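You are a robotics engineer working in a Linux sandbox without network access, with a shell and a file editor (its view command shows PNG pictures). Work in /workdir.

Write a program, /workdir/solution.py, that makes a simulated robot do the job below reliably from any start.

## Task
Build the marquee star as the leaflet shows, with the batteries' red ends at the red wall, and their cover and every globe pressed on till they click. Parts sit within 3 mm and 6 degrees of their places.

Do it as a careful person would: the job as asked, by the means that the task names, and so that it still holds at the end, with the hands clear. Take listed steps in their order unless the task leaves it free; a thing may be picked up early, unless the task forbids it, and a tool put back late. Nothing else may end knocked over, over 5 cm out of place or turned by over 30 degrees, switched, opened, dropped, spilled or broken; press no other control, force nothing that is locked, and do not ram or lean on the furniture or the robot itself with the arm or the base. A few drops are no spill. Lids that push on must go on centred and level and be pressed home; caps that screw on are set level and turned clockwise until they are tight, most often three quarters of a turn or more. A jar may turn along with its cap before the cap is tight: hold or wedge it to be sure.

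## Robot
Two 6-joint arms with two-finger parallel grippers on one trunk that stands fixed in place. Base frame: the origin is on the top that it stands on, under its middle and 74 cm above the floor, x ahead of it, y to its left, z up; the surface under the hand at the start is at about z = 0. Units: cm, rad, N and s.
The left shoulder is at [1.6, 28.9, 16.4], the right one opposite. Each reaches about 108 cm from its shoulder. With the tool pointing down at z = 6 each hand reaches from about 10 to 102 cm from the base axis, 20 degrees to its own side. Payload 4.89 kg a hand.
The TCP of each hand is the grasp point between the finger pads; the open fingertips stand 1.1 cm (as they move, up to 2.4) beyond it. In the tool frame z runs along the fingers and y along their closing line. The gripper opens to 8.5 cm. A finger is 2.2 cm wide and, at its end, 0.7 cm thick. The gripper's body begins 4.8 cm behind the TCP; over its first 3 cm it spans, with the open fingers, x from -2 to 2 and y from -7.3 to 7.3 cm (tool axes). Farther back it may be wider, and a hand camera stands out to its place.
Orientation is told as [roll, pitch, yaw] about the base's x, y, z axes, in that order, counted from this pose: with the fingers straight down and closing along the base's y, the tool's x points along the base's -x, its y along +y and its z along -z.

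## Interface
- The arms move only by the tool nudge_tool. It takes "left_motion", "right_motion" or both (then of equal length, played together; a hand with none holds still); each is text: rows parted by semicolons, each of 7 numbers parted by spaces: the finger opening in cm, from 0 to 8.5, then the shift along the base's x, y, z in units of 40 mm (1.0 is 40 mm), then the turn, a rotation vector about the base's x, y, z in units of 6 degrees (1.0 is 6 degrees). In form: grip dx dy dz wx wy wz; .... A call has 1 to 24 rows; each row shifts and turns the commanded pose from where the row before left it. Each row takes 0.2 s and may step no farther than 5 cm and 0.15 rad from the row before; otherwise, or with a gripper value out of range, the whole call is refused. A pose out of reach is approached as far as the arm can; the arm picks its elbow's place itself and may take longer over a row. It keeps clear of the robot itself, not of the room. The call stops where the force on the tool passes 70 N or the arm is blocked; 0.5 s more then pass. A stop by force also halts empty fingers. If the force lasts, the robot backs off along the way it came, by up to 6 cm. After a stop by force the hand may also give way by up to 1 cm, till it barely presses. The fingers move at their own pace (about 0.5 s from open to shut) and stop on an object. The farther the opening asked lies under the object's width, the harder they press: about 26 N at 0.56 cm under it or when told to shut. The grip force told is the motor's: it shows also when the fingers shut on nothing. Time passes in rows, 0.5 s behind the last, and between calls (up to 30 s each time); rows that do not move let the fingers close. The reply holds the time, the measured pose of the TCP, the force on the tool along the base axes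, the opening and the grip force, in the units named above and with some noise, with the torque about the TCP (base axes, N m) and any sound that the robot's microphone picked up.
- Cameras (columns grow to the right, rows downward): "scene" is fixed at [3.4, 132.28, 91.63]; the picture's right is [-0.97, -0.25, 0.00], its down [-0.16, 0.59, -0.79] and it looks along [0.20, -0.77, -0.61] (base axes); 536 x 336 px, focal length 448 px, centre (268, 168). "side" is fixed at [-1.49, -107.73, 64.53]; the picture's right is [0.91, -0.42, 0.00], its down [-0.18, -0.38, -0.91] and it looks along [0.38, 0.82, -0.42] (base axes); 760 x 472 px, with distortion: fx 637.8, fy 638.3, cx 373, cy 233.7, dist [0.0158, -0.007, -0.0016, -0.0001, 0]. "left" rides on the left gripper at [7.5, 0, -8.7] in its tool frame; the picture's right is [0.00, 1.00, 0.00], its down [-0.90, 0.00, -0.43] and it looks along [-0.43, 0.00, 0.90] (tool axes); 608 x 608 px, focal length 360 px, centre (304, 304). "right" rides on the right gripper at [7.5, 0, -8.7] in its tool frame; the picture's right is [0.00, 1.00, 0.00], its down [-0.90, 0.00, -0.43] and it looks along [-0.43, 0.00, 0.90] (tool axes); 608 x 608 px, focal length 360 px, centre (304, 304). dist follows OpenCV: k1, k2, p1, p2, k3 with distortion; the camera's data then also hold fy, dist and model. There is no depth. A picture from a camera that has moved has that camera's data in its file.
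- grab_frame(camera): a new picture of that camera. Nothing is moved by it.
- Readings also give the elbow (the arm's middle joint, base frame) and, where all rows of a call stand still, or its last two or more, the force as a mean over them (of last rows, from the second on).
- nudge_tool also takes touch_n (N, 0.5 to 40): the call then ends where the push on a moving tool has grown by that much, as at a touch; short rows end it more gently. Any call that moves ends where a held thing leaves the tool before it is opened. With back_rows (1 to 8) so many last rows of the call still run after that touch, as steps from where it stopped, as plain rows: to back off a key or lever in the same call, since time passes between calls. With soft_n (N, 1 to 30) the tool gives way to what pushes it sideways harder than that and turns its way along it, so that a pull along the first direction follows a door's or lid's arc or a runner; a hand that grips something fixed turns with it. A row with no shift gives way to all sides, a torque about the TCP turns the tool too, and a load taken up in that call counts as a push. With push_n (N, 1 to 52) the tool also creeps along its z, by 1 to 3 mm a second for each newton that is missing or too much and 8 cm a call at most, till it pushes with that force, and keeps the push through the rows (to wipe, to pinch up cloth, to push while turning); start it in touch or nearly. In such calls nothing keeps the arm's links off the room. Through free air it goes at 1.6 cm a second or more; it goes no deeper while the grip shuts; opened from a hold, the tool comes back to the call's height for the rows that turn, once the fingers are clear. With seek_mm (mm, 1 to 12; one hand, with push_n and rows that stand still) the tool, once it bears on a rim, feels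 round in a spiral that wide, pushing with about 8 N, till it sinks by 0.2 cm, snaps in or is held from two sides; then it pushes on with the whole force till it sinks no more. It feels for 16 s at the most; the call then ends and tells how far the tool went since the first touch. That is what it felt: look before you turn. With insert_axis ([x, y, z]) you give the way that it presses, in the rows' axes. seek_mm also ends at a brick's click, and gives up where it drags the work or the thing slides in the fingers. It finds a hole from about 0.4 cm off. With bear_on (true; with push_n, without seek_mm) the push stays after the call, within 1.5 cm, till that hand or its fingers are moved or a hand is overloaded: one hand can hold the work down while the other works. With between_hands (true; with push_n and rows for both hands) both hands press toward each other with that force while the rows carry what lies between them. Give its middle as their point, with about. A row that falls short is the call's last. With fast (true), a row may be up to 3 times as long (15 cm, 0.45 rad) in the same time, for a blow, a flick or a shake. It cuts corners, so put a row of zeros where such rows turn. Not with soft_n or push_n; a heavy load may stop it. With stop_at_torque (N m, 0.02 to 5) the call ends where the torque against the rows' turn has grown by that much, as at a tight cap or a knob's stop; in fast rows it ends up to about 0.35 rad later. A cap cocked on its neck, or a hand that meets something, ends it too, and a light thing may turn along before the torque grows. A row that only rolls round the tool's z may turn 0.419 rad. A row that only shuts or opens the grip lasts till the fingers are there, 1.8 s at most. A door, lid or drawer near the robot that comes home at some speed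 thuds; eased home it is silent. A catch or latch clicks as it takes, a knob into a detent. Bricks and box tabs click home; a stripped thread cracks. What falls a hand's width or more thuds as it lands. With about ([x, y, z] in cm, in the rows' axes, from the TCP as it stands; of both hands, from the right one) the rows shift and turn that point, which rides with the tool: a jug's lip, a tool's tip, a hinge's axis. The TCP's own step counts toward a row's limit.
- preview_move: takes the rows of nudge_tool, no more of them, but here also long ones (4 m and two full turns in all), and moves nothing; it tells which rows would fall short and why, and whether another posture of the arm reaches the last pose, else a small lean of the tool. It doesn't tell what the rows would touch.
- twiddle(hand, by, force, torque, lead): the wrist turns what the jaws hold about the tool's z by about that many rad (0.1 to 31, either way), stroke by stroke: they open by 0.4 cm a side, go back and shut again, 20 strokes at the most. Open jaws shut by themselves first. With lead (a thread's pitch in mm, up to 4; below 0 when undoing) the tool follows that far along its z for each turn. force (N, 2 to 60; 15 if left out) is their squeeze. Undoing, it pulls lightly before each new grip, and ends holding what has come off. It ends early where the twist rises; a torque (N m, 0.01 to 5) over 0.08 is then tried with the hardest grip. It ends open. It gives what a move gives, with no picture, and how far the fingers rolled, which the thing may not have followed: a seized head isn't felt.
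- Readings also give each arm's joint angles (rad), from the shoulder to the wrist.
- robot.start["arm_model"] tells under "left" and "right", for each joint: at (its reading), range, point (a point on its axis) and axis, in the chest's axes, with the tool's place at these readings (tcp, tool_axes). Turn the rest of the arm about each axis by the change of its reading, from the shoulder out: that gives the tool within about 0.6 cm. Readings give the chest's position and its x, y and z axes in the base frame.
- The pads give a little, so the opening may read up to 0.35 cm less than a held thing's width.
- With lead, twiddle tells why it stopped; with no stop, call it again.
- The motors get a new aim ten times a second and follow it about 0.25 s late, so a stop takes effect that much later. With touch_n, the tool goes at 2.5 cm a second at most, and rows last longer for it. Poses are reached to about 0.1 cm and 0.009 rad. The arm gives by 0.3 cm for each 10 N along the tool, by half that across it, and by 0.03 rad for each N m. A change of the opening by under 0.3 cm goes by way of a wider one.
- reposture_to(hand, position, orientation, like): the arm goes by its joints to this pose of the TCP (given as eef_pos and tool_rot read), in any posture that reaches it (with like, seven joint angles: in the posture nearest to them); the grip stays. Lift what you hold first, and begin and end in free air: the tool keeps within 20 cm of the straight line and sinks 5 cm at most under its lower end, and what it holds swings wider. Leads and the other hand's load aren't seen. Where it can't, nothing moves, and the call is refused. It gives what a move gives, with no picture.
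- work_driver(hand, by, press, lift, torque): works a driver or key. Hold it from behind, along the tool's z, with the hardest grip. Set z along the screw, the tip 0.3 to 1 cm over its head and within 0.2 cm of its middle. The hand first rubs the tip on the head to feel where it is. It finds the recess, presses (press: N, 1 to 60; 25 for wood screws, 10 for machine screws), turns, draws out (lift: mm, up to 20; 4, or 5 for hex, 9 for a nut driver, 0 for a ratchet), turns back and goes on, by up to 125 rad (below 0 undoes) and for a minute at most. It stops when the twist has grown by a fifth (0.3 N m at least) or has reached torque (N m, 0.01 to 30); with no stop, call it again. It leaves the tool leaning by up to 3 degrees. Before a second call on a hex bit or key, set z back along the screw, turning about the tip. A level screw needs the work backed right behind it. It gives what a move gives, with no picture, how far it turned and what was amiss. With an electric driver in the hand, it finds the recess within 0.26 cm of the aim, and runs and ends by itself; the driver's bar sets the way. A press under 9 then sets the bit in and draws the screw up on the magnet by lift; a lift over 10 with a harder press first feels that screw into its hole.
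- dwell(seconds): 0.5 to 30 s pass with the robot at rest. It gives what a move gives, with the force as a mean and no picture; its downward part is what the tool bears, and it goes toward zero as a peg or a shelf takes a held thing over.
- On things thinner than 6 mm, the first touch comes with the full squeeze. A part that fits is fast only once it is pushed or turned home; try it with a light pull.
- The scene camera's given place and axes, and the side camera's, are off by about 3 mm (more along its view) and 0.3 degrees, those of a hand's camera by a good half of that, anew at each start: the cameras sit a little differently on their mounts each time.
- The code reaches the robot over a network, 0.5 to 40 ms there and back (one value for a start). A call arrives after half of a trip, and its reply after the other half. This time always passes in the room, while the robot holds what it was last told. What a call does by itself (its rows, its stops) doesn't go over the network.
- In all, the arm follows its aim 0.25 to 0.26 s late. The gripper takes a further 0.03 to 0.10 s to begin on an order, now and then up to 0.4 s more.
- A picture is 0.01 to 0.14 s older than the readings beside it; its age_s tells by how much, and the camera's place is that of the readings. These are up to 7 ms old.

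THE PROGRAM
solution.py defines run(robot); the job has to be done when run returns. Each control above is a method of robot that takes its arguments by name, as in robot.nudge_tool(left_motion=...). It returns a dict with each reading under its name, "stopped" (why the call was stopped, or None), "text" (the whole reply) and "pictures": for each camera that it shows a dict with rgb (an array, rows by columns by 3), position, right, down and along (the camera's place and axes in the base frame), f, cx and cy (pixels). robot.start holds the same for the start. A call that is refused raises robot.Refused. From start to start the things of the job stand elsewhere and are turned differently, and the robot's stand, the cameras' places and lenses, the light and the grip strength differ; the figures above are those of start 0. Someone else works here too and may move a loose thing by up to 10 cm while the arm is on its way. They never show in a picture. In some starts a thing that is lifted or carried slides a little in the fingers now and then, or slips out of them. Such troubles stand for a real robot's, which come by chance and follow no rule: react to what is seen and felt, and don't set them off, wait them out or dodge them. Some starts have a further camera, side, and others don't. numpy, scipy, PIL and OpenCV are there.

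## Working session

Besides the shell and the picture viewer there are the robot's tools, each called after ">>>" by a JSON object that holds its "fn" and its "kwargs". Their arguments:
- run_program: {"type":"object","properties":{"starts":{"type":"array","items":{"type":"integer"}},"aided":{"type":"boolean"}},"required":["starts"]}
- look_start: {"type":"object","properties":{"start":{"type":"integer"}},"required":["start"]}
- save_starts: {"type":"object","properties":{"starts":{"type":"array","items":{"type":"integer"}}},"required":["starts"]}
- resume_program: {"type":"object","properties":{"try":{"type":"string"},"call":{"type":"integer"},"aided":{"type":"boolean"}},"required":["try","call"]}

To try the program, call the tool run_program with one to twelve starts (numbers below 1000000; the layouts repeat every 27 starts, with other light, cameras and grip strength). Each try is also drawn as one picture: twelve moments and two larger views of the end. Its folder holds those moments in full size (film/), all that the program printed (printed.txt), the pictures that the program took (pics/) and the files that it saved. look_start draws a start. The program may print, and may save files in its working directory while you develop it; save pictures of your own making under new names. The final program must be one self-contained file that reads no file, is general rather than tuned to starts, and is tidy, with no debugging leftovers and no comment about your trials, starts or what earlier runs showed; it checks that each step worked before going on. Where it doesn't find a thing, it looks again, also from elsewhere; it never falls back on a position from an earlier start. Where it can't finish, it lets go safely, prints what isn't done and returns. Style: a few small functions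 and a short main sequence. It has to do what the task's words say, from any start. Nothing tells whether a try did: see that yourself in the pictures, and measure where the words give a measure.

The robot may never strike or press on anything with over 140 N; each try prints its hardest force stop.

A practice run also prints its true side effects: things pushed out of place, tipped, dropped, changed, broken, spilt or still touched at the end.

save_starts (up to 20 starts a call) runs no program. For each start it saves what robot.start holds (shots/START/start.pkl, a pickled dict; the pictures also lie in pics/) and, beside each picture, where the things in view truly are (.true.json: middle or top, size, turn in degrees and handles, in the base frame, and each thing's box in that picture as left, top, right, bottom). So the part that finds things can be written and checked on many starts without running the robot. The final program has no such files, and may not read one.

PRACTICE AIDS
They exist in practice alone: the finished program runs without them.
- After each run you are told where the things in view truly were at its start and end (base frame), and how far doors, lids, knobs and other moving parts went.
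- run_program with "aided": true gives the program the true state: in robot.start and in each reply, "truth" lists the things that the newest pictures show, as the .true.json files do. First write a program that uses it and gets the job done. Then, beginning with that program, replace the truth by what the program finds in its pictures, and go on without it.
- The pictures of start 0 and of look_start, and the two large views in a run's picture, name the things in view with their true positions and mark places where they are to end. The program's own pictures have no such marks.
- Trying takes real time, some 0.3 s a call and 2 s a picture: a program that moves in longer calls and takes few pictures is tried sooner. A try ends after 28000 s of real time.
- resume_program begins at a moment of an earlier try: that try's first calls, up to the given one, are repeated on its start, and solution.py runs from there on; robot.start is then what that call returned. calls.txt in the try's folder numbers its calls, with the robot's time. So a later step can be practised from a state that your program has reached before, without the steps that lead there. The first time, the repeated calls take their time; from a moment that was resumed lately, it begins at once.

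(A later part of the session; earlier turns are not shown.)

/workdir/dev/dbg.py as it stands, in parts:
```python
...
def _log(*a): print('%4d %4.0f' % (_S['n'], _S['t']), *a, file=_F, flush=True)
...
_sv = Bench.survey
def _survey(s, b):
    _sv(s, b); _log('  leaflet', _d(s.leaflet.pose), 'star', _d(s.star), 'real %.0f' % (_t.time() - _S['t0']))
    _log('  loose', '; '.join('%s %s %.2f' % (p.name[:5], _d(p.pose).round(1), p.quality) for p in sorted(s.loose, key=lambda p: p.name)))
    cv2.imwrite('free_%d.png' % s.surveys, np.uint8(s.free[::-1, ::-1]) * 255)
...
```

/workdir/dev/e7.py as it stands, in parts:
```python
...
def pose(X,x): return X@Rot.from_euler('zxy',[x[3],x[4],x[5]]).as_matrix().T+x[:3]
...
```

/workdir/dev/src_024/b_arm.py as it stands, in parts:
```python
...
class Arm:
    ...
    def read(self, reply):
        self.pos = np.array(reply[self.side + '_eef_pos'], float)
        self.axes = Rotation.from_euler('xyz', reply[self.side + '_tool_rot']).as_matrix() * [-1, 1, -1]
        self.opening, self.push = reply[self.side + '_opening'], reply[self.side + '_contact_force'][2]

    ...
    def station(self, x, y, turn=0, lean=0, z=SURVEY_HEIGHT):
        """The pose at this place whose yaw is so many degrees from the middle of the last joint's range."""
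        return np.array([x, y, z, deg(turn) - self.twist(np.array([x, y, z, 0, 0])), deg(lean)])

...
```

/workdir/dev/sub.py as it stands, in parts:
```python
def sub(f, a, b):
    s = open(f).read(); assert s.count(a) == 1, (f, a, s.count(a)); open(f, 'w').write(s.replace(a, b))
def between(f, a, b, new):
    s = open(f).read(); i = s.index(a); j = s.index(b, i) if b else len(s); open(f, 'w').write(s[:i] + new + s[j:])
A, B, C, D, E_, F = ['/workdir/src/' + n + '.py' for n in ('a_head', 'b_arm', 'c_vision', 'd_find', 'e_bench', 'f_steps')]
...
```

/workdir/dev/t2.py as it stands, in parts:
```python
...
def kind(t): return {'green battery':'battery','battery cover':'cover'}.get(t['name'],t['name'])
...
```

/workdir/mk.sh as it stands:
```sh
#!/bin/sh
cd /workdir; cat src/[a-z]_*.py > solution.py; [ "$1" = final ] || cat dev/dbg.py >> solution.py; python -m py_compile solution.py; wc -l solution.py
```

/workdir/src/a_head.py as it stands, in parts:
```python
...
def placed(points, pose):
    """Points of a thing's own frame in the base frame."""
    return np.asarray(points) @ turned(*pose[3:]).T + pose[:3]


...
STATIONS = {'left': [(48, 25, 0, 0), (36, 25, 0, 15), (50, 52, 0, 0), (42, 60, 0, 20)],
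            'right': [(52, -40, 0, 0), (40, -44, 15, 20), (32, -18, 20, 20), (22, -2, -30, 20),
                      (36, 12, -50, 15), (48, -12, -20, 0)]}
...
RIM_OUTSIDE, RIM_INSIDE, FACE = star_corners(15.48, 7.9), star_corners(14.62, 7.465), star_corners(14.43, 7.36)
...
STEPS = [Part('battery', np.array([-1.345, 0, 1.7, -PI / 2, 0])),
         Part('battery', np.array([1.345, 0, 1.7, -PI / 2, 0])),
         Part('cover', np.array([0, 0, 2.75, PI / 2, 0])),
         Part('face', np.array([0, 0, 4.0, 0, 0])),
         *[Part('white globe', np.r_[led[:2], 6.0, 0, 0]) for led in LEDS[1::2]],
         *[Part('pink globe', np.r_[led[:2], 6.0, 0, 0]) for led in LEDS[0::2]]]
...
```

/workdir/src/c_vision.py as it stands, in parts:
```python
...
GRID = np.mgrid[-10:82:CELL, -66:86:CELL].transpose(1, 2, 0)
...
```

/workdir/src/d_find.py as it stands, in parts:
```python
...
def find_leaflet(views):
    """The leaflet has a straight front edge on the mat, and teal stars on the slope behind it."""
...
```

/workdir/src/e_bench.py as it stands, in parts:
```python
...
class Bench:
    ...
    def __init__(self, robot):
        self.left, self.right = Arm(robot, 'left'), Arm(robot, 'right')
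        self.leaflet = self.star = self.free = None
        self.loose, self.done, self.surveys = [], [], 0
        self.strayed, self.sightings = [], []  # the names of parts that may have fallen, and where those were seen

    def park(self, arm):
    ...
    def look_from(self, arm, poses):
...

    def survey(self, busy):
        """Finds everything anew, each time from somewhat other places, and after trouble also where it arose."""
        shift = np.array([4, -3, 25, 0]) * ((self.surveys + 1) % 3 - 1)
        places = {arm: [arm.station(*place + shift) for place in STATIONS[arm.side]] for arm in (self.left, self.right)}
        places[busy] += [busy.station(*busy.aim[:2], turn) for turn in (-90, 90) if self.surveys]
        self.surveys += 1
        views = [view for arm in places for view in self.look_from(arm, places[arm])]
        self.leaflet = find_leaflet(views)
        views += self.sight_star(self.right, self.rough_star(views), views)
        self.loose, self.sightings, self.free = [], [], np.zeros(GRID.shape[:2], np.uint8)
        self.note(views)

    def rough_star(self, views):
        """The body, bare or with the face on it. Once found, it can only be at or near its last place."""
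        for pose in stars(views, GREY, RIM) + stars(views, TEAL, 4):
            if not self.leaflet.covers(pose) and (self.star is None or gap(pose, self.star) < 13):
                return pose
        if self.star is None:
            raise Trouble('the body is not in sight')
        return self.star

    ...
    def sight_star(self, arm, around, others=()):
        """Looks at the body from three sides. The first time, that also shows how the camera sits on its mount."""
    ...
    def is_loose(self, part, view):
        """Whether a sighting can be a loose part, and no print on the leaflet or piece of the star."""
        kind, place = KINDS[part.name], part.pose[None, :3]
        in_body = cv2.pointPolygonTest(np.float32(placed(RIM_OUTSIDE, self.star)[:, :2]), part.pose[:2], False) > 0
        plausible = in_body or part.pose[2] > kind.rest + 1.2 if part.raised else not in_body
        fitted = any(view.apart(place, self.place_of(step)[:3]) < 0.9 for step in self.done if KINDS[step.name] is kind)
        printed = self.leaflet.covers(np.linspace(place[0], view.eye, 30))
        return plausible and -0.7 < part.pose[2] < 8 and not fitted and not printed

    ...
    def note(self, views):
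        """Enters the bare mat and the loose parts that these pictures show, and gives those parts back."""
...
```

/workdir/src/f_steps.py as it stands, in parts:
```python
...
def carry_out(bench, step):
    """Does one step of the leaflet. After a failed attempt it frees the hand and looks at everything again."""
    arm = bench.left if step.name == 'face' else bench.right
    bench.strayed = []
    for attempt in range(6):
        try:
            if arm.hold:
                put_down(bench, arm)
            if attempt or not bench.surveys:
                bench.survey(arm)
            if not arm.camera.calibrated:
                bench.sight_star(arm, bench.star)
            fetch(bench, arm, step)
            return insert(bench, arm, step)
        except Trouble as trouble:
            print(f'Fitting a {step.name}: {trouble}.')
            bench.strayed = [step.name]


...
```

View /workdir/v/a.png

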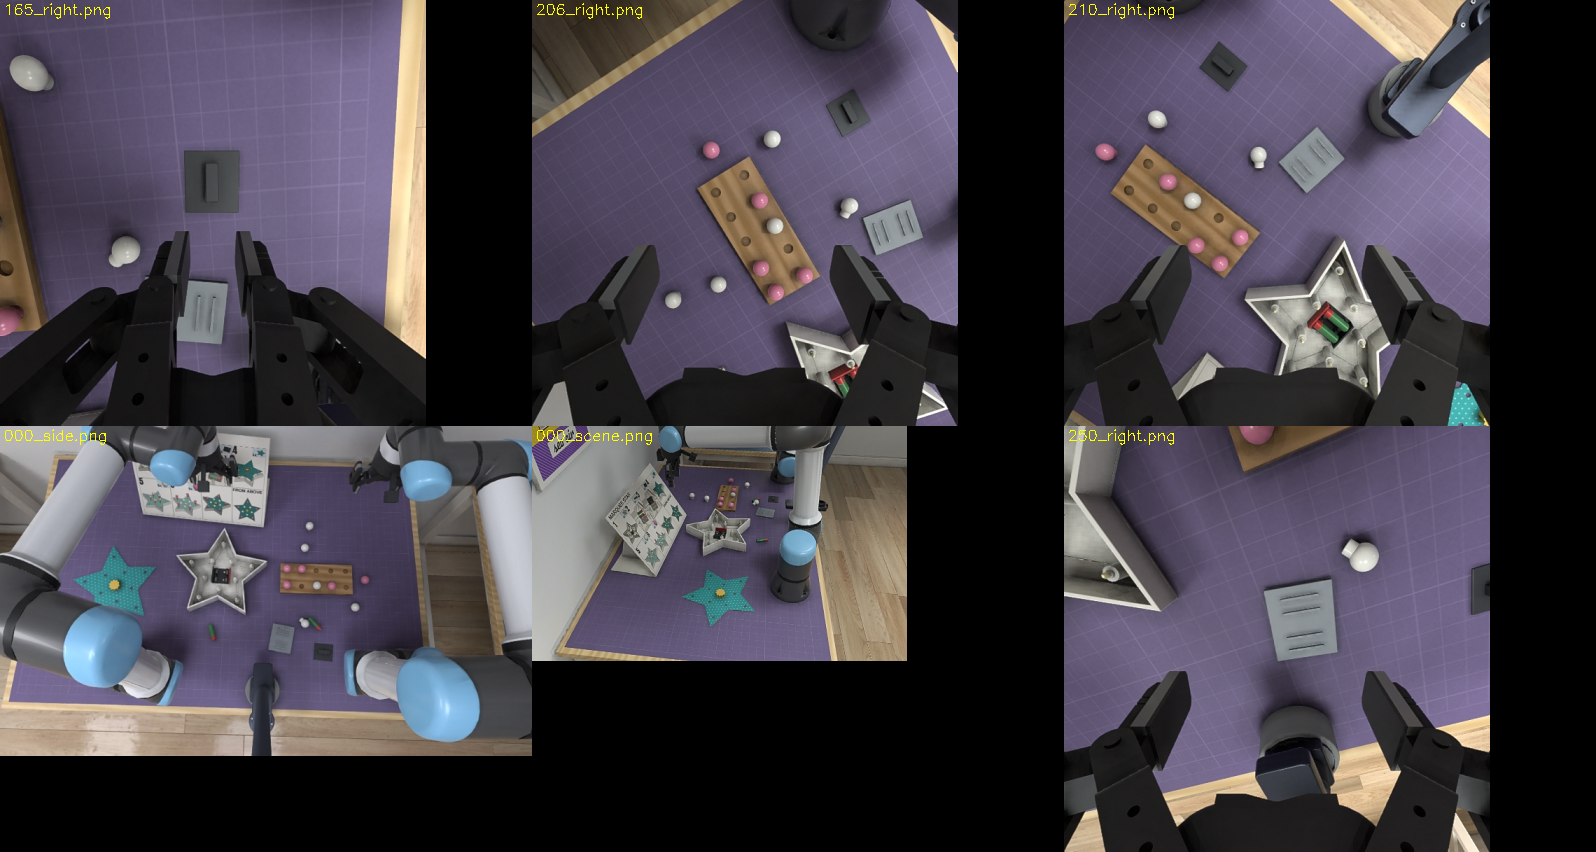

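```bash
cd /workdir; for s in 91 96; do echo == $s; grep -B7 -A8 TROUBLE runs/027_start$s/trace.txt | cut -c1-620; done; cat dev/sub.py; for s in 84 87 88 90 92 101 102 103 104; do cat runs/027_start$s/printed.txt | head -3; done
```

```text
== 91
  42   67   leaflet [ 54.02 -14.11   0.   -16.     0.  ] star [ 29.86  -5.04   0.   356.45   0.  ] real 240
  42   67   loose batte [  15.3  -49.1    0.7 -121.8    0. ] 0.86; batte [  3.9 -27.1   0.7 -16.3   0. ] 0.90; cover [ 21.9 -39.6   0.3   0.4   0. ] 1.00; face [35.8 28.  -0.1 32.9  0. ] 1.00; pink  [ 26.5 -47.2   2.4   0.    0. ] 1.00; pink  [ 32.9 -41.5   2.6   0.    0. ] 1.00; pink  [ 45.5 -27.    2.4   0.    0. ] 1.00; pink  [ 38.3 -32.    2.7   0.    0. ] 1.00; pink  [  29.6  -24.1    1.4 -108.    73. ] 0.84; white [ 34.5 -51.7   1.8 -84.8  73. ] 0.87; white [ 32.9 -32.    2.8   0.    0. ] 1.00; white [ 28.3 -41.4   2.6   0.    0. ] 1.00; white [ 54.  -45.1   2.4   0.    0. ] 1.00; white [ 42.7 -39.4   2.7  
  45   67   choose grip a battery cost 4.22 [  3.12 -26.87   2.77 163.73  36.  ] clear 2.91 [  3.92 -27.11   0.73 -16.27   0.  ] q0.90 RELAY lean 36
  51  103   choose grip a battery cost 3.85 [  3.13 -26.86   2.77 -16.29 -36.  ] clear 2.92 [  3.93 -27.09   0.73 -16.29   0.  ] q0.86 RELAY lean -36
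  55  120    nudge r {'touch_n': 6} [  2.39 -26.58   3.86] F [-0.2  0.   0.6] op 2.58  
  56  122    nudge r {'touch_n': 5} [  3.01 -26.77   3.14] F [-0.2  0.  -0.1] op 2.58  
  57  122    shut 0.0 [  3.   -26.76   3.07]
  58  123 TROUBLE the fingers missed the battery
 111  220   rim 3 [29.85 -5.03  4.72 68.43  0.  ] moved [-0.15 -0.28 -0.57] q0.91 [ 0.12  0.2   0.15  0.   -0.04  0.01]
 111  220   leaflet [ 54.27 -13.86   0.   -16.     0.  ] star [ 29.85  -5.03   0.   356.43   0.  ] real 426
 111  220   loose batte [  15.2  -49.1    0.7 -122.     0. ] 0.83; batte [ 10.5 -33.4   0.7 -18.4   0. ] 0.96; cover [ 21.9 -39.6   0.3   0.4   0. ] 1.00; face [35.8 28.1 -0.1 32.9  0. ] 1.00; pink  [ 34.3 -42.4   1.  -25.4  73. ] 0.95; pink  [ 26.4 -47.3   2.3   0.    0. ] 1.00; pink  [  29.6  -24.1    1.4 -105.    73. ] 0.97; pink  [ 32.8 -41.5   2.5   0.    0. ] 1.00; pink  [ 38.3 -32.    2.7   0.    0. ] 1.00; pink  [ 45.5 -26.8   2.4   0.    0. ] 1.00; white [ 34.5 -51.8   1.8 -83.7  73. ] 0.93; white [ 28.3 -41.5   2.5   0.    0. ] 1.00; white [ 32.9 -31.9   2.7   0.    0. ] 1.00; white [ 42.8 -39.5   2.7  
 118  220   choose grip a battery cost 4.95 [ 10.72 -32.61   2.45  71.56  45.  ] clear 0.96 [ 10.46 -33.39   0.73 -18.44   0.  ] q0.96 RELAY lean 45
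 129  252   choose grip a battery cost 4.49 [ 10.6  -32.6    2.45  71.62  45.  ] clear 0.94 [ 10.34 -33.38   0.73 -18.38   0.  ] q0.93 RELAY lean 45
 132  262    nudge r {'touch_n': 6} [ 10.81 -31.89   3.42] F [-0.8 -0.6 -0.2] op 6.12  
 133  263    nudge r {'touch_n': 5} [ 10.57 -32.73   2.57] F [ 0.7 -0.1  0.3] op 6.12  
 134  265    shut 4.88 [ 10.55 -32.73   2.59]
== 96
 279  459   pressed True off [ 0.1  -0.04 -0.07] yaw -0.19
 282  462 STEP 5 white globe real 708
 283  462   choose grip a white globe cost 0.69 [42.35 -8.58  3.61 30.    0.  ] clear 1.80 [42.35 -8.58  2.19  0.    0.  ] q1.00 ready
 286  468   choose grip a white globe cost 0.01 [42.39 -8.59  3.51 30.    0.  ] clear 1.75 [42.39 -8.59  2.09  0.    0.  ] q1.00 ready
 288  477    nudge r {'touch_n': 6} [42.31 -8.56  4.76] F [ 0.1 -0.7 -0.5] op 3.66  
 289  478    nudge r {'touch_n': 5} [42.46 -8.48  3.62] F [ 0.3 -0.4  0.5] op 3.66  
 290  479    shut 0.0 [42.46 -8.48  3.61]
 291  480 TROUBLE the fingers missed the white globe
 343  571   rim 3 [27.13 20.52  4.72 -0.57  0.  ] moved [ 0.13  0.02 -0.57] q0.99 [-0.12  0.    0.04 -0.1  -0.03  0.16]
 343  571   leaflet [49.01 27.91  0.   10.    0.  ] star [27.13 20.52  0.   -0.57  0.  ] real 854
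 343  571   loose pink  [ 27.9 -16.4   2.2   0.    0. ] 1.00; pink  [27.9 -2.1  2.4  0.   0. ] 1.00; pink  [50.8 -6.6  2.2  0.   0. ] 1.00; pink  [ 41.6 -24.6   2.1   0.    0. ] 1.00; pink  [44.3 -3.1  2.   0.   0. ] 1.00; white [24.3 -6.6  1.2 -9.5 73. ] 0.91; white [ 52.9 -13.1   1.6 143.2  73. ] 0.96; white [ 24.4 -11.9   2.1   0.    0. ] 1.00; white [ 33.4 -11.7   2.7   0.    0. ] 1.00
 344  571   choose grip a white globe cost 0.66 [ 33.44 -11.7    4.08  30.     0.  ] clear 4.58 [ 33.44 -11.7    2.66   0.     0.  ] q1.00 ready
 348  607   choose grip a white globe cost 0.00 [ 33.43 -11.68   4.02  30.     0.  ] clear 4.51 [ 33.43 -11.68   2.6    0.     0.  ] q1.00 ready
 350  616    nudge r {'touch_n': 6} [ 33.43 -11.71   5.12] F [ 0.1 -0.4 -0.1] op 3.73  
 351  617    nudge r {'touch_n': 5} [ 33.46 -11.68   3.94] F [ 0.1 -0.7  0.1] op 3.73  
 352  618    shut 2.46 [ 33.45 -11.68   3.94]
def sub(f, a, b):
    s = open(f).read(); assert s.count(a) == 1, (f, a, s.count(a)); open(f, 'w').write(s.replace(a, b))
def between(f, a, b, new):
    s = open(f).read(); i = s.index(a); j = s.index(b, i) if b else len(s); open(f, 'w').write(s[:i] + new + s[j:])
A, B, C, D, E_, F = ['/workdir/src/' + n + '.py' for n in ('a_head', 'b_arm', 'c_vision', 'd_find', 'e_bench', 'f_steps')]
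G = '/workdir/dev/dbg.py'
The star is built.
The star is built.
The star is built.
The star is built.
The star is built.
The star is built.
The star is built.
The star is built.
The star is built.
```

```bash
cd /workdir; cp -r src dev/src_027; cat > /tmp/e.py <<'EOF'
exec(open('dev/sub.py').read())
sub(E_, """        self.strayed, self.sightings = [], []  # the names of parts that may have fallen, and where those were seen
""", """        self.strayed, self.sightings = [], []  # the names of parts that may lie on the body, and where they were seen
""")
between(E_, "    def survey(self, busy):", "    def rough_star", '''    def survey(self, busy, wanted):
        """Finds everything anew, each time from somewhat other places, and after trouble also where it arose."""
        shift = np.array([4, -3, 25, 0]) * ((self.surveys + 1) % 3 - 1)
        places = {arm: [arm.station(*place + shift) for place in STATIONS[arm.side]] for arm in (self.left, self.right)}
        places[busy] += [busy.station(*busy.aim[:2], turn) for turn in (-90, 90) if self.surveys]
        views = [view for arm in places for view in self.look_from(arm, places[arm])]
        self.leaflet = find_leaflet(views)
        views += self.sight_star(self.right, self.rough_star(views), views)
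        self.loose, self.strayed, self.sightings, self.free = [], [], [], np.zeros(GRID.shape[:2], np.uint8)
        self.note(views)
        if self.surveys and self.is_short_of(wanted):
            self.strayed = [wanted]
            self.note(views)
        self.surveys += 1

    def is_short_of(self, name):
        """Whether fewer parts of this name are plain to see on the table than are still to be fitted."""
        plain = sum(part.name == name and part.quality > 0.8 for part in self.loose)
        return plain < sum(step.name == name for step in STEPS if step not in self.done)

''')
sub(E_, """        in_body = cv2.pointPolygonTest(np.float32(placed(RIM_OUTSIDE, self.star)[:, :2]), part.pose[:2], False) > 0
        plausible = in_body or part.pose[2] > kind.rest + 1.2 if part.raised else not in_body
""", """        inside = cv2.pointPolygonTest(np.float32(placed(RIM_OUTSIDE, self.star)[:, :2]), part.pose[:2], True)
        plausible = inside > (-2.5 if part.pose[2] > kind.rest + 1.2 else 0) if part.raised else inside < 0
""")
sub(F, "bench.survey(arm)", "bench.survey(arm, step.name)")
sub(F, """            print(f'Fitting a {step.name}: {trouble}.')
            bench.strayed = [step.name]
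""", """            print(f'Fitting a {step.name}: {trouble}.')
""")
sub(G, """def _survey(s, b):
    _sv(s, b);""", """def _survey(s, b, w):
    _sv(s, b, w); _log('  strayed', s.strayed);""")
EOF
python /tmp/e.py; ./mk.sh
```

```text
1174 solution.py
```

```bash
cd /workdir; cat > /tmp/e.py <<'EOF'
exec(open('dev/sub.py').read())
sub(E_, """        views = [view for arm in places""", """        self.surveys += 1
        views = [view for arm in places""")
sub(E_, """        if self.surveys and self.is_short_of(wanted):
            self.strayed = [wanted]
            self.note(views)
        self.surveys += 1
""", """        if self.surveys > 1 and self.is_short_of(wanted):
            self.strayed = [wanted]
            self.note(views)
""")
EOF
python /tmp/e.py; ./mk.sh; awk 'length>120{print FILENAME":"FNR": "length}' src/*.py; python -m pyflakes --version 2>&1 | head -1
```

```text
1174 solution.py
src/a_head.py:44: 125
src/a_head.py:139: 124
src/b_arm.py:116: 122
src/c_vision.py:161: 125
src/d_find.py:108: 124
src/d_find.py:110: 125
src/d_find.py:130: 125
src/e_bench.py:201: 123
src/e_bench.py:209: 123
src/e_bench.py:222: 130
src/e_bench.py:223: 124
src/e_bench.py:224: 140
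src/f_steps.py:12: 121
python3.13: No module named pyflakes
```

>>> {"fn": "run_program", "kwargs": {"starts": [93,94,95,97,98,107,126,105,106,108,109,110]}}

```text
start 93: the program ran to its end; ended at 1407 s after 787 calls; force stops 0; side effects: none; picture: runs/028_start93/film.png
truly, at the start (base frame, cm): marquee star middle [37.4, 17.1, 2.4], turned -95.0 degrees; star face middle [34.5, 53.4, 0.9], turned 83.0 degrees; green battery middle [12.4, -8.6, 0.7], turned -125.0 degrees; green battery middle [18.2, 12.0, 0.7], turned 155.0 degrees; battery cover middle [16.1, -19.0, 0.5], turned 155.0 degrees; pink globe middle [17.3, 0.8, 1.6], turned 9.0 degrees; white globe middle [32.8, -11.9, 2.2], turned -90.0 degrees; pink globe middle [32.8, -21.5, 2.2], turned -90.0 degrees; white globe middle [32.8, -16.7, 2.2], turned -90.0 degrees; pink globe middle [49.9, -6.8, 1.6], turned -14.0 degrees; white globe middle [28.3, -24.2, 1.6], turned 172.0 degrees; pink globe middle [44.8, -12.2, 1.6], turned 58.0 degrees; white globe middle [50.6, -24.2, 1.6], turned 96.0 degrees; pink globe middle [24.1, -35.4, 1.6], turned 56.0 degrees; white globe middle [45.5, -17.1, 1.6], turned -178.0 degrees; star leaflet middle [65.7, 20.1, 13.3], turned -95.0 degrees
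truly, at the end (base frame, cm): marquee star middle [37.1, 16.9, 2.4], turned -95.0 degrees; star face middle [34.6, 18.0, 4.5], turned 50.0 degrees; green battery middle [34.3, 17.1, 1.7], turned -95.0 degrees; green battery middle [37.0, 16.9, 1.7], turned -94.0 degrees; battery cover middle [35.6, 17.0, 3.0], turned -94.0 degrees; pink globe middle [27.8, 23.7, 5.6], turned 10.0 degrees; white globe middle [34.4, 22.1, 5.6], turned -80.0 degrees; pink globe middle [26.8, 11.6, 5.6], turned -50.0 degrees; white globe middle [30.4, 17.4, 5.6], turned -79.0 degrees; pink globe middle [45.9, 16.2, 5.6], turned -6.0 degrees; white globe middle [33.6, 12.2, 5.6], turned -145.0 degrees; pink globe middle [39.6, 26.5, 5.6], turned 100.0 degrees; white globe middle [40.1, 19.7, 5.6], turned 154.0 degrees; pink globe middle [24.1, -35.4, 1.6], turned 56.0 degrees; white globe middle [39.6, 13.6, 5.6], turned 176.0 degrees; star leaflet middle [72.8, 20.6, 13.3], turned -90.0 degrees
Fitting a cover: the cover left the fingers.
Fitting a cover: there is no way to grip a cover.
Fitting a cover: there is no way to grip a cover.
Fitting a cover: there is no way to grip a cover.
Fitting a pink globe: the right hand was stopped on its way.
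Fitting a pink globe: the right hand was stopped on its way.
Fitting a pink globe: the right hand was stopped on its way.
Fitting a pink globe: the right hand was stopped on its way.
Fitting a pink globe: the right hand was stopped on its way.
Fitting a pink globe: the right hand was stopped on its way.
Not fitted: pink globe.

start 94: the program ran to its end; ended at 1037 s after 640 calls; force stops 0; side effects: none; picture: runs/028_start94/film.png
truly, at the start (base frame, cm): marquee star middle [35.1, 13.0, 2.4], turned -90.0 degrees; star face middle [32.3, 46.2, 0.9], turned -105.0 degrees; green battery middle [20.4, -28.2, 0.7], turned -9.0 degrees; green battery middle [47.3, -27.2, 0.7], turned -16.0 degrees; battery cover middle [15.9, -19.2, 0.5], turned -71.0 degrees; pink globe middle [32.8, -7.1, 2.2], turned -90.0 degrees; white globe middle [32.8, -11.9, 2.2], turned -90.0 degrees; pink globe middle [32.8, -21.5, 2.2], turned -90.0 degrees; white globe middle [32.8, -16.7, 2.2], turned -90.0 degrees; pink globe middle [45.4, -7.8, 1.6], turned -104.0 degrees; white globe middle [20.5, -34.3, 1.6], turned -170.0 degrees; pink globe middle [51.9, -9.6, 1.6], turned 72.0 degrees; white globe middle [38.3, -21.5, 2.2], turned -90.0 degrees; pink globe middle [53.6, -25.5, 1.6], turned -15.0 degrees; white globe middle [52.7, -19.0, 1.6], turned 116.0 degrees; star leaflet middle [66.8, 11.4, 13.3], turned -93.0 degrees
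truly, at the end (base frame, cm): marquee star middle [34.9, 13.2, 2.4], turned -90.0 degrees; star face middle [33.9, 11.9, 4.5], turned -162.0 degrees; green battery middle [32.0, 13.2, 1.7], turned -90.0 degrees; pink globe middle [43.7, 13.3, 5.6], turned -75.0 degrees; white globe middle [31.8, 18.2, 5.6], turned -75.0 degrees; pink globe middle [25.0, 19.3, 5.6], turned -45.0 degrees; white globe middle [28.2, 13.2, 5.6], turned -75.0 degrees; pink globe middle [36.5, 23.0, 5.6], turned -75.0 degrees; white globe middle [37.6, 10.2, 5.6], turned -156.0 degrees; pink globe middle [25.1, 7.1, 5.6], turned 117.0 degrees; white globe middle [37.6, 16.3, 5.6], turned -60.0 degrees; pink globe middle [36.6, 3.4, 5.6], turned 30.0 degrees; white globe middle [31.8, 8.3, 5.6], turned 149.0 degrees
Fitting a battery: the fingers missed the battery.
The star is built.

start 95: the program ran to its end; ended at 851 s after 544 calls; force stops 0; side effects: none; picture: runs/028_start95/film.png
truly, at the start (base frame, cm): marquee star middle [27.7, 14.1, 2.4], turned -89.0 degrees; star face middle [50.9, 48.2, 0.9], turned 97.0 degrees; green battery middle [11.6, -8.2, 0.7], turned 113.0 degrees; green battery middle [16.9, -27.3, 0.7], turned -120.0 degrees; battery cover middle [13.2, -16.6, 0.5], turned 78.0 degrees; pink globe middle [33.0, -7.8, 2.2], turned -90.0 degrees; white globe middle [24.4, -14.0, 1.6], turned 53.0 degrees; pink globe middle [33.1, -22.2, 2.2], turned -90.0 degrees; white globe middle [33.0, -17.4, 2.2], turned -90.0 degrees; pink globe middle [48.1, 0.0, 1.6], turned 28.0 degrees; white globe middle [30.3, -36.0, 1.6], turned -180.0 degrees; pink globe middle [38.5, -12.6, 2.2], turned -90.0 degrees; white globe middle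 [38.6, -22.2, 2.2], turned -90.0 degrees; pink globe middle [38.6, -35.7, 1.6], turned -95.0 degrees; white globe middle [38.5, -17.4, 2.2], turned -90.0 degrees; star leaflet middle [65.0, 5.1, 13.3], turned -87.0 degrees
truly, at the end (base frame, cm): marquee star middle [27.3, 14.1, 2.4], turned -89.0 degrees; star face middle [24.7, 14.9, 4.5], turned 55.0 degrees; green battery middle [24.5, 14.1, 1.7], turned -89.0 degrees; green battery middle [27.2, 14.1, 1.7], turned -89.0 degrees; battery cover middle [25.9, 14.1, 3.0], turned 91.0 degrees; pink globe middle [36.2, 14.3, 5.6], turned -72.0 degrees; white globe middle [20.7, 14.0, 5.6], turned 68.0 degrees; pink globe middle [17.6, 7.9, 5.6], turned -44.0 degrees; white globe middle [24.2, 19.0, 5.6], turned -74.0 degrees; pink globe middle [17.4, 20.0, 5.6], turned 58.0 degrees; white globe middle [30.0, 17.2, 5.6], turned -105.0 degrees; pink globe middle [28.9, 24.0, 5.6], turned -58.0 degrees; white globe middle [30.1, 11.1, 5.6], turned -59.0 degrees; pink globe middle [29.2, 4.4, 5.6], turned -31.0 degrees; white globe middle [24.3, 9.1, 5.6], turned -74.0 degrees
The star is built.

start 97: the program ran to its end; ended at 1106 s after 831 calls; force stops 0; side effects: none; picture: runs/028_start97/film.png
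truly, at the start (base frame, cm): marquee star middle [34.2, 3.2, 2.4], turned -88.0 degrees; star face middle [31.2, 45.0, 0.9], turned -102.0 degrees; green battery middle [41.7, -22.3, 0.7], turned -157.0 degrees; green battery middle [12.0, 12.5, 0.7], turned 141.0 degrees; battery cover middle [0.9, -24.2, 0.5], turned 31.0 degrees; pink globe middle [28.8, -18.2, 2.2], turned -92.0 degrees; white globe middle [6.4, -12.9, 1.6], turned 99.0 degrees; pink globe middle [14.7, -33.8, 1.6], turned -161.0 degrees; white globe middle [9.1, -19.9, 1.6], turned -6.0 degrees; pink globe middle [34.3, -18.5, 2.2], turned -92.0 degrees; white globe middle [21.2, -41.6, 1.6], turned 38.0 degrees; pink globe middle [34.1, -23.3, 2.2], turned -92.0 degrees; white globe middle [33.8, -32.8, 2.2], turned -92.0 degrees; pink globe middle [31.0, -42.7, 1.2], turned -170.0 degrees; white globe middle [33.9, -28.1, 2.2], turned -92.0 degrees; star leaflet middle [62.1, 6.1, 13.3], turned -90.0 degrees
truly, at the end (base frame, cm): marquee star middle [33.9, 3.2, 2.4], turned -88.0 degrees; star face middle [32.9, 2.0, 4.5], turned -160.0 degrees; green battery middle [31.0, 3.1, 1.7], turned -88.0 degrees; green battery middle [33.8, 3.2, 1.7], turned -88.0 degrees; battery cover middle [32.4, 3.2, 3.0], turned 92.0 degrees; pink globe middle [42.7, 3.6, 5.6], turned -74.0 degrees; white globe middle [30.6, 8.1, 5.6], turned 88.0 degrees; pink globe middle [24.3, -3.2, 5.6], turned -139.0 degrees; white globe middle [31.0, -1.8, 5.6], turned 6.0 degrees; pink globe middle [35.2, 13.1, 5.6], turned -90.0 degrees; white globe middle [36.7, 0.3, 5.6], turned 89.0 degrees; pink globe middle [23.8, 8.9, 5.6], turned -43.0 degrees; white globe middle [36.5, 6.4, 5.6], turned 2.0 degrees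; pink globe middle [36.0, -6.5, 5.6], turned -78.0 degrees; white globe middle [27.2, 3.0, 5.6], turned -89.0 degrees; globe holder middle [31.2, -27.9, 0.6], turned -92.0 degrees
Fitting a face: the fingers missed the face.
The star is built.

start 98: the program ran to its end; ended at 991 s after 630 calls; force stops 0; side effects: none; picture: runs/028_start98/film.png
truly, at the start (base frame, cm): marquee star middle [35.1, 8.0, 2.4], turned -90.0 degrees; star face middle [32.0, 40.1, 0.9], turned 5.0 degrees; green battery middle [11.0, 4.5, 0.7], turned -66.0 degrees; green battery middle [26.5, -36.4, 0.7], turned -157.0 degrees; battery cover middle [15.0, -29.7, 0.5], turned -81.0 degrees; pink globe middle [32.8, -12.1, 2.2], turned -90.0 degrees; white globe middle [32.8, -16.9, 2.2], turned -90.0 degrees; pink globe middle [32.8, -26.5, 2.2], turned -90.0 degrees; white globe middle [32.8, -21.7, 2.2], turned -90.0 degrees; pink globe middle [38.3, -12.1, 2.2], turned -90.0 degrees; white globe middle [34.9, -39.1, 1.6], turned -15.0 degrees; pink globe middle [46.6, -16.6, 1.6], turned -64.0 degrees; white globe middle [49.9, -31.0, 1.6], turned 135.0 degrees; pink globe middle [58.8, -27.3, 1.6], turned -41.0 degrees; white globe middle [54.1, -21.1, 1.6], turned -37.0 degrees; star leaflet middle [64.5, 4.9, 13.3], turned -99.0 degrees
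truly, at the end (base frame, cm): marquee star middle [34.8, 7.9, 2.4], turned -90.0 degrees; star face middle [33.7, 9.2, 4.5], turned -18.0 degrees; green battery middle [32.0, 7.9, 1.7], turned -90.0 degrees; green battery middle [34.7, 7.9, 1.7], turned -90.0 degrees; battery cover middle [33.3, 7.9, 3.0], turned -90.0 degrees; pink globe middle [36.6, 17.7, 5.6], turned -76.0 degrees; white globe middle [31.7, 12.9, 5.6], turned -90.0 degrees; pink globe middle [25.0, 14.0, 5.6], turned -30.0 degrees; white globe middle [28.1, 7.9, 5.6], turned -90.0 degrees; pink globe middle [43.6, 7.9, 5.6], turned -75.0 degrees; white globe middle [37.5, 11.0, 5.6], turned 45.0 degrees; pink globe middle [25.0, 1.9, 5.6], turned -31.0 degrees; white globe middle [37.5, 4.8, 5.6], turned -177.0 degrees; pink globe middle [36.5, -1.9, 5.6], turned 1.0 degrees; white globe middle [31.7, 3.0, 5.6], turned -6.0 degrees
Fitting a white globe: the fingers missed the white globe.
The star is built.

start 107: the program ran to its end; ended at 958 s after 623 calls; force stops 0; side effects: none; picture: runs/028_start107/film.png
truly, at the start (base frame, cm): marquee star middle [24.7, 16.7, 2.4], turned -89.0 degrees; star face middle [32.7, 50.7, 0.9], turned -7.0 degrees; green battery middle [41.5, -33.5, 0.7], turned -87.0 degrees; green battery middle [19.5, -14.0, 0.7], turned -54.0 degrees; battery cover middle [13.0, -3.7, 0.5], turned -62.0 degrees; pink globe middle [40.8, -7.8, 2.2], turned -84.0 degrees; white globe middle [41.4, -12.6, 2.2], turned -84.0 degrees; pink globe middle [16.4, -19.3, 1.6], turned 71.0 degrees; white globe middle [41.9, -17.3, 2.2], turned -84.0 degrees; pink globe middle [43.6, -2.7, 1.2], turned 64.0 degrees; white globe middle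 [42.9, -26.9, 2.2], turned -84.0 degrees; pink globe middle [46.8, -12.0, 2.2], turned -84.0 degrees; white globe middle [47.8, -21.5, 2.2], turned -84.0 degrees; pink globe middle [48.3, -26.3, 2.2], turned -84.0 degrees; white globe middle [47.3, -16.7, 2.2], turned -84.0 degrees; star leaflet middle [67.3, 4.4, 13.3], turned -93.0 degrees
truly, at the end (base frame, cm): marquee star middle [24.5, 16.9, 2.4], turned -88.0 degrees; star face middle [23.3, 18.1, 4.5], turned -16.0 degrees; green battery middle [24.3, 16.9, 1.7], turned -88.0 degrees; green battery middle [21.6, 16.8, 1.7], turned -89.0 degrees; battery cover middle [23.0, 16.9, 3.0], turned -88.0 degrees; pink globe middle [33.3, 17.2, 5.6], turned -66.0 degrees; white globe middle [21.2, 21.8, 5.6], turned -70.0 degrees; pink globe middle [14.4, 22.6, 5.6], turned 120.0 degrees; white globe middle [17.8, 16.7, 5.6], turned -39.0 degrees; pink globe middle [26.5, 7.2, 5.6], turned 121.0 degrees; white globe middle [27.1, 20.1, 5.6], turned -21.0 degrees; pink globe middle [25.8, 26.8, 5.6], turned -39.0 degrees; white globe middle [21.6, 11.9, 5.6], turned -71.0 degrees; pink globe middle [14.9, 10.5, 5.6], turned -15.0 degrees; white globe middle [27.3, 14.0, 5.6], turned -74.0 degrees
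The star is built.

start 126: the program ran to its end; ended at 1760 s after 1040 calls; force stops 0; side effects: none; picture: runs/028_start126/film.png
truly, at the start (base frame, cm): marquee star middle [37.3, 14.4, 2.4], turned -92.0 degrees; star face middle [32.9, 49.1, 0.9], turned -79.0 degrees; green battery middle [17.1, 16.2, 0.7], turned -163.0 degrees; green battery middle [20.8, -16.0, 0.7], turned -136.0 degrees; battery cover middle [11.9, -18.7, 0.5], turned 86.0 degrees; pink globe middle [32.8, -7.1, 2.2], turned -90.0 degrees; white globe middle [20.8, -12.8, 1.2], turned -53.0 degrees; pink globe middle [32.8, -21.5, 2.2], turned -90.0 degrees; white globe middle [32.8, -16.7, 2.2], turned -90.0 degrees; pink globe middle [38.3, -7.1, 2.2], turned -90.0 degrees; white globe middle [26.1, -28.8, 1.6], turned -119.0 degrees; pink globe middle [38.3, -11.9, 2.2], turned -90.0 degrees; white globe middle [53.9, -14.6, 1.6], turned -38.0 degrees; pink globe middle [35.3, -32.4, 1.6], turned 9.0 degrees; white globe middle [46.0, -13.0, 1.6], turned -165.0 degrees; star leaflet middle [65.2, 21.0, 13.3], turned -95.0 degrees
truly, at the end (base frame, cm): marquee star middle [37.2, 14.3, 2.4], turned -92.0 degrees; star face middle [37.1, 14.2, 4.5], turned -93.0 degrees; green battery middle [34.3, 14.4, 1.7], turned -92.0 degrees; green battery middle [37.0, 14.3, 1.7], turned -92.0 degrees; battery cover middle [35.7, 14.3, 3.0], turned 87.0 degrees; pink globe middle [32.9, -7.1, 2.2], turned -90.0 degrees; white globe middle [22.2, -15.9, 1.2], turned -60.0 degrees; pink globe middle [32.9, -21.5, 2.2], turned -90.0 degrees; white globe middle [33.9, 9.5, 5.6], turned -93.0 degrees; pink globe middle [38.4, -7.1, 2.2], turned -90.0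 degrees; white globe middle [40.0, 17.2, 5.6], turned 59.0 degrees; pink globe middle [38.4, -11.9, 2.2], turned -90.0 degrees; white globe middle [34.3, 19.4, 5.6], turned 9.0 degrees; pink globe middle [35.3, -32.4, 1.6], turned 9.0 degrees; white globe middle [30.5, 14.6, 5.6], turned -138.0 degrees
Fitting a white globe: the white globe can only be gripped askew.
Fitting a white globe: the white globe can only be gripped askew.
Fitting a white globe: the white globe can only be gripped askew.
Fitting a white globe: the white globe can only be gripped askew.
Fitting a white globe: the white globe can only be gripped askew.
Fitting a white globe: the white globe can only be gripped askew.
Not fitted: white globe, pink globe, pink globe, pink globe, pink globe, pink globe.

start 105: the program ran to its end; ended at 1056 s after 786 calls; force stops 0; side effects: none; picture: runs/028_start105/film.png
truly, at the start (base frame, cm): marquee star middle [35.6, 22.2, 2.4], turned -88.0 degrees; star face middle [44.3, 57.4, 0.9], turned 0.0 degrees; green battery middle [16.7, 12.5, 0.7], turned 24.0 degrees; green battery middle [56.0, 5.0, 0.7], turned -92.0 degrees; battery cover middle [12.6, -10.4, 0.5], turned -48.0 degrees; pink globe middle [31.5, 3.2, 1.6], turned 84.0 degrees; white globe middle [24.7, -13.4, 1.2], turned 58.0 degrees; pink globe middle [32.8, -16.5, 2.2], turned -90.0 degrees; white globe middle [32.8, -11.7, 2.2], turned -90.0 degrees; pink globe middle [47.8, 1.2, 1.6], turned 115.0 degrees; white globe middle [20.6, -25.5, 1.6], turned 143.0 degrees; pink globe middle [44.9, -11.7, 1.6], turned 97.0 degrees; white globe middle [50.5, -17.0, 1.6], turned 14.0 degrees; pink globe middle [28.5, -29.5, 1.6], turned 180.0 degrees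; white globe middle [38.3, -11.7, 2.2], turned -90.0 degrees; star leaflet middle [68.9, 15.9, 13.3], turned -89.0 degrees
truly, at the end (base frame, cm): marquee star middle [35.4, 22.2, 2.4], turned -88.0 degrees; star face middle [34.3, 23.6, 4.5], turned -16.0 degrees; green battery middle [32.6, 22.2, 1.7], turned -88.0 degrees; green battery middle [35.3, 22.2, 1.7], turned -87.0 degrees; battery cover middle [34.0, 22.2, 3.0], turned -88.0 degrees; pink globe middle [44.2, 22.5, 5.6], turned 90.0 degrees; white globe middle [38.3, 19.3, 5.6], turned 35.0 degrees; pink globe middle [25.8, 15.9, 5.6], turned -58.0 degrees; white globe middle [28.8, 22.0, 5.6], turned -73.0 degrees; pink globe middle [36.8, 32.1, 5.6], turned 146.0 degrees; white globe middle [32.5, 17.2, 5.6], turned -148.0 degrees; pink globe middle [25.4, 28.0, 5.6], turned 142.0 degrees; white globe middle [38.1, 25.4, 5.6], turned 46.0 degrees; pink globe middle [37.4, 12.5, 5.6], turned -132.0 degrees; white globe middle [32.2, 27.1, 5.6], turned -58.0 degrees
Fitting a white globe: the fingers missed the white globe.
The star is built.

start 106: the program ran to its end; ended at 1076 s after 671 calls; force stops 0; side effects: none; picture: runs/028_start106/film.png
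truly, at the start (base frame, cm): marquee star middle [32.1, 13.2, 2.4], turned -94.0 degrees; star face middle [28.4, 49.9, 0.9], turned -95.0 degrees; green battery middle [11.0, -6.9, 0.7], turned 41.0 degrees; green battery middle [41.0, -34.5, 0.7], turned 169.0 degrees; battery cover middle [24.3, -21.0, 0.5], turned 82.0 degrees; pink globe middle [28.7, -7.3, 1.2], turned 42.0 degrees; white globe middle [32.8, -11.9, 2.2], turned -90.0 degrees; pink globe middle [32.8, -21.5, 2.2], turned -90.0 degrees; white globe middle [32.8, -16.7, 2.2], turned -90.0 degrees; pink globe middle [44.2, -8.6, 1.6], turned 48.0 degrees; white globe middle [32.8, -26.3, 2.2], turned -90.0 degrees; pink globe middle [56.1, -8.3, 1.6], turned -102.0 degrees; white globe middle [48.3, -24.7, 1.6], turned 75.0 degrees; pink globe middle [49.6, -32.6, 1.6], turned 8.0 degrees; white globe middle [50.0, -9.1, 1.6], turned 73.0 degrees; star leaflet middle [63.9, 19.0, 13.3], turned -77.0 degrees
truly, at the end (base frame, cm): marquee star middle [31.8, 13.2, 2.4], turned -93.0 degrees; star face middle [30.6, 12.0, 4.5], turned -165.0 degrees; green battery middle [29.0, 13.3, 1.7], turned -93.0 degrees; green battery middle [31.7, 13.2, 1.7], turned -93.0 degrees; battery cover middle [30.3, 13.2, 3.0], turned 87.0 degrees; pink globe middle [32.9, 3.3, 5.6], turned -77.0 degrees; white globe middle [29.0, 18.3, 5.6], turned -78.0 degrees; pink globe middle [22.3, 19.8, 5.6], turned -48.0 degrees; white globe middle [28.4, 8.4, 5.6], turned -78.0 degrees; pink globe middle [40.6, 12.6, 5.6], turned 59.0 degrees; white globe middle [34.7, 16.0, 5.6], turned -78.0 degrees; pink globe middle [34.1, 22.8, 5.6], turned -60.0 degrees; white globe middle [34.3, 9.9, 5.6], turned 116.0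 degrees; pink globe middle [21.6, 7.7, 5.6], turned 67.0 degrees; white globe middle [25.1, 13.5, 5.6], turned 102.0 degrees
Fitting a pink globe: the pink globe sits badly in the fingers.
The star is built.

start 108: the program ran to its end; ended at 871 s after 579 calls; force stops 0; side effects: none; picture: runs/028_start108/film.png
truly, at the start (base frame, cm): marquee star middle [31.8, 16.0, 2.4], turned -95.0 degrees; star face middle [38.6, 56.2, 0.9], turned -85.0 degrees; green battery middle [23.9, -26.6, 0.7], turned -60.0 degrees; green battery middle [47.3, -20.2, 0.7], turned -78.0 degrees; battery cover middle [10.3, -16.7, 0.5], turned 11.0 degrees; pink globe middle [31.8, -6.7, 2.2], turned -86.0 degrees; white globe middle [32.1, -11.5, 2.2], turned -86.0 degrees; pink globe middle [27.3, -20.2, 1.2], turned -164.0 degrees; white globe middle [32.4, -16.3, 2.2], turned -86.0 degrees; pink globe middle [45.7, -4.3, 1.6], turned -50.0 degrees; white globe middle [33.0, -25.9, 2.2], turned -86.0 degrees; pink globe middle [45.9, -12.5, 1.6], turned -93.0 degrees; white globe middle [38.2, -20.7, 2.2], turned -86.0 degrees; pink globe middle [43.7, -31.2, 1.6], turned 151.0 degrees; white globe middle [37.9, -15.9, 2.2], turned -86.0 degrees; star leaflet middle [64.0, 2.3, 13.3], turned -80.0 degrees
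truly, at the end (base frame, cm): marquee star middle [31.6, 16.0, 2.4], turned -95.0 degrees; star face middle [30.4, 14.9, 4.5], turned -167.0 degrees; green battery middle [31.5, 16.0, 1.7], turned -95.0 degrees; green battery middle [28.7, 16.3, 1.7], turned -96.0 degrees; battery cover middle [30.1, 16.2, 3.0], turned 85.0 degrees; pink globe middle [40.4, 15.2, 5.6], turned -61.0 degrees; white globe middle [24.9, 16.7, 5.6], turned -79.0 degrees; pink globe middle [32.4, 6.1, 5.6], turned -106.0 degrees; white globe middle [29.0, 21.2, 5.6], turned -78.0 degrees; pink globe middle [34.2, 25.6, 5.6], turned -24.0 degrees; white globe middle [34.6, 18.8, 5.6], turned -31.0 degrees; pink globe middle [22.4, 23.0, 5.6], turned -38.0 degrees; white globe middle [34.0, 12.7, 5.6], turned -48.0 degrees; pink globe middle [21.2, 10.9, 5.6], turned -154.0 degrees; white globe middle [28.0, 11.4, 5.6], turned -77.0 degrees
The star is built.

start 109: the program ran to its end; ended at 793 s after 522 calls; force stops 0; side effects: none; picture: runs/028_start109/film.png
truly, at the start (base frame, cm): marquee star middle [38.1, 13.2, 2.4], turned -90.0 degrees; star face middle [30.3, 51.6, 0.9], turned 117.0 degrees; green battery middle [17.5, 10.8, 0.7], turned -73.0 degrees; green battery middle [19.2, 1.5, 0.7], turned -168.0 degrees; battery cover middle [10.8, -8.5, 0.5], turned -98.0 degrees; pink globe middle [31.4, -10.7, 2.2], turned -85.0 degrees; white globe middle [31.8, -15.5, 2.2], turned -85.0 degrees; pink globe middle [32.6, -25.0, 2.2], turned -85.0 degrees; white globe middle [32.2, -20.3, 2.2], turned -85.0 degrees; pink globe middle [46.5, -6.1, 1.6], turned 33.0 degrees; white globe middle [33.6, -32.8, 1.6], turned 137.0 degrees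; pink globe middle [46.8, -11.2, 1.6], turned 52.0 degrees; white globe middle [55.9, -17.9, 1.6], turned 31.0 degrees; pink globe middle [51.4, -32.7, 1.6], turned 97.0 degrees; white globe middle [48.1, -18.0, 1.6], turned -158.0 degrees; star leaflet middle [64.7, 10.6, 13.3], turned -89.0 degrees
truly, at the end (base frame, cm): marquee star middle [37.7, 13.1, 2.4], turned -89.0 degrees; star face middle [35.1, 13.9, 4.5], turned 55.0 degrees; pink globe middle [46.5, 13.3, 5.6], turned -69.0 degrees; white globe middle [31.0, 13.0, 5.6], turned -99.0 degrees; pink globe middle [28.0, 6.9, 5.6], turned -56.0 degrees; white globe middle [34.7, 8.1, 5.6], turned -99.0 degrees; pink globe middle [27.8, 19.1, 5.6], turned 65.0 degrees; white globe middle [40.4, 16.2, 5.6], turned -157.0 degrees; pink globe middle [39.3, 23.0, 5.6], turned 54.0 degrees; white globe middle [40.5, 10.1, 5.6], turned 61.0 degrees; pink globe middle [39.6, 3.4, 5.6], turned 145.0 degrees; white globe middle [34.6, 18.0, 5.6], turned -127.0 degrees
The star is built.

start 110: the program ran to its end; ended at 1070 s after 501 calls; force stops 0; side effects: none; picture: runs/028_start110/film.png
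truly, at the start (base frame, cm): marquee star middle [36.3, 4.0, 2.4], turned 176.0 degrees; star face middle [32.3, 44.3, 0.9], turned 29.0 degrees; green battery middle [5.4, -9.3, 0.7], turned 60.0 degrees; battery cover middle [22.8, -29.0, 0.5], turned -92.0 degrees; pink globe middle [28.8, -16.7, 1.6], turned 166.0 degrees; white globe middle [32.8, -21.9, 2.2], turned -90.0 degrees; pink globe middle [29.7, -33.4, 1.6], turned -95.0 degrees; white globe middle [32.8, -26.7, 2.2], turned -90.0 degrees; pink globe middle [38.5, -12.0, 1.2], turned -5.0 degrees; white globe middle [34.4, -44.3, 1.6], turned -147.0 degrees; pink globe middle [48.8, -18.7, 1.6], turned 43.0 degrees; white globe middle [38.3, -31.5, 2.2], turned -90.0 degrees; pink globe middle [38.3, -36.3, 2.2], turned -90.0 degrees; white globe middle [46.1, -31.1, 1.6], turned 157.0 degrees; star leaflet middle [64.7, 12.4, 13.3], turned -94.0 degrees; globe holder middle [35.6, -26.7, 0.6], turned -90.0 degrees
truly, at the end (base frame, cm): marquee star middle [36.4, 4.3, 2.4], turned 176.0 degrees; star face middle [32.3, 44.3, 0.9], turned 29.0 degrees; green battery middle [36.4, 4.4, 1.7], turned 177.0 degrees; green battery middle [36.6, 7.2, 1.7], turned 176.0 degrees; battery cover middle [42.3, -14.6, 1.3], turned 161.0 degrees; white globe middle [32.8, -21.9, 2.2], turned -90.0 degrees; pink globe middle [29.7, -33.4, 1.6], turned -95.0 degrees; white globe middle [32.8, -26.7, 2.2], turned -90.0 degrees; pink globe middle [38.2, -12.0, 1.2], turned -7.0 degrees; white globe middle [34.4, -44.3, 1.6], turned -147.0 degrees; pink globe middle [48.8, -18.7, 1.6], turned 43.0 degrees; white globe middle [38.3, -31.5, 2.2], turned -90.0 degrees; pink globe middle [38.3, -36.3, 2.2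], turned -90.0 degrees; white globe middle [46.1, -31.1, 1.6], turned 157.0 degrees; globe holder middle [35.6, -26.7, 0.6], turned -90.0 degrees
Fitting a cover: the cover left the fingers.
Fitting a cover: there is no way to grip a cover.
Fitting a cover: there is no way to grip a cover.
Fitting a cover: there is no way to grip a cover.
Fitting a cover: there is no way to grip a cover.
Fitting a cover: there is no way to grip a cover.
Not fitted: cover, face, white globe, white globe, white globe, white globe, white globe, pink globe, pink globe, pink globe, pink globe, pink globe.
```

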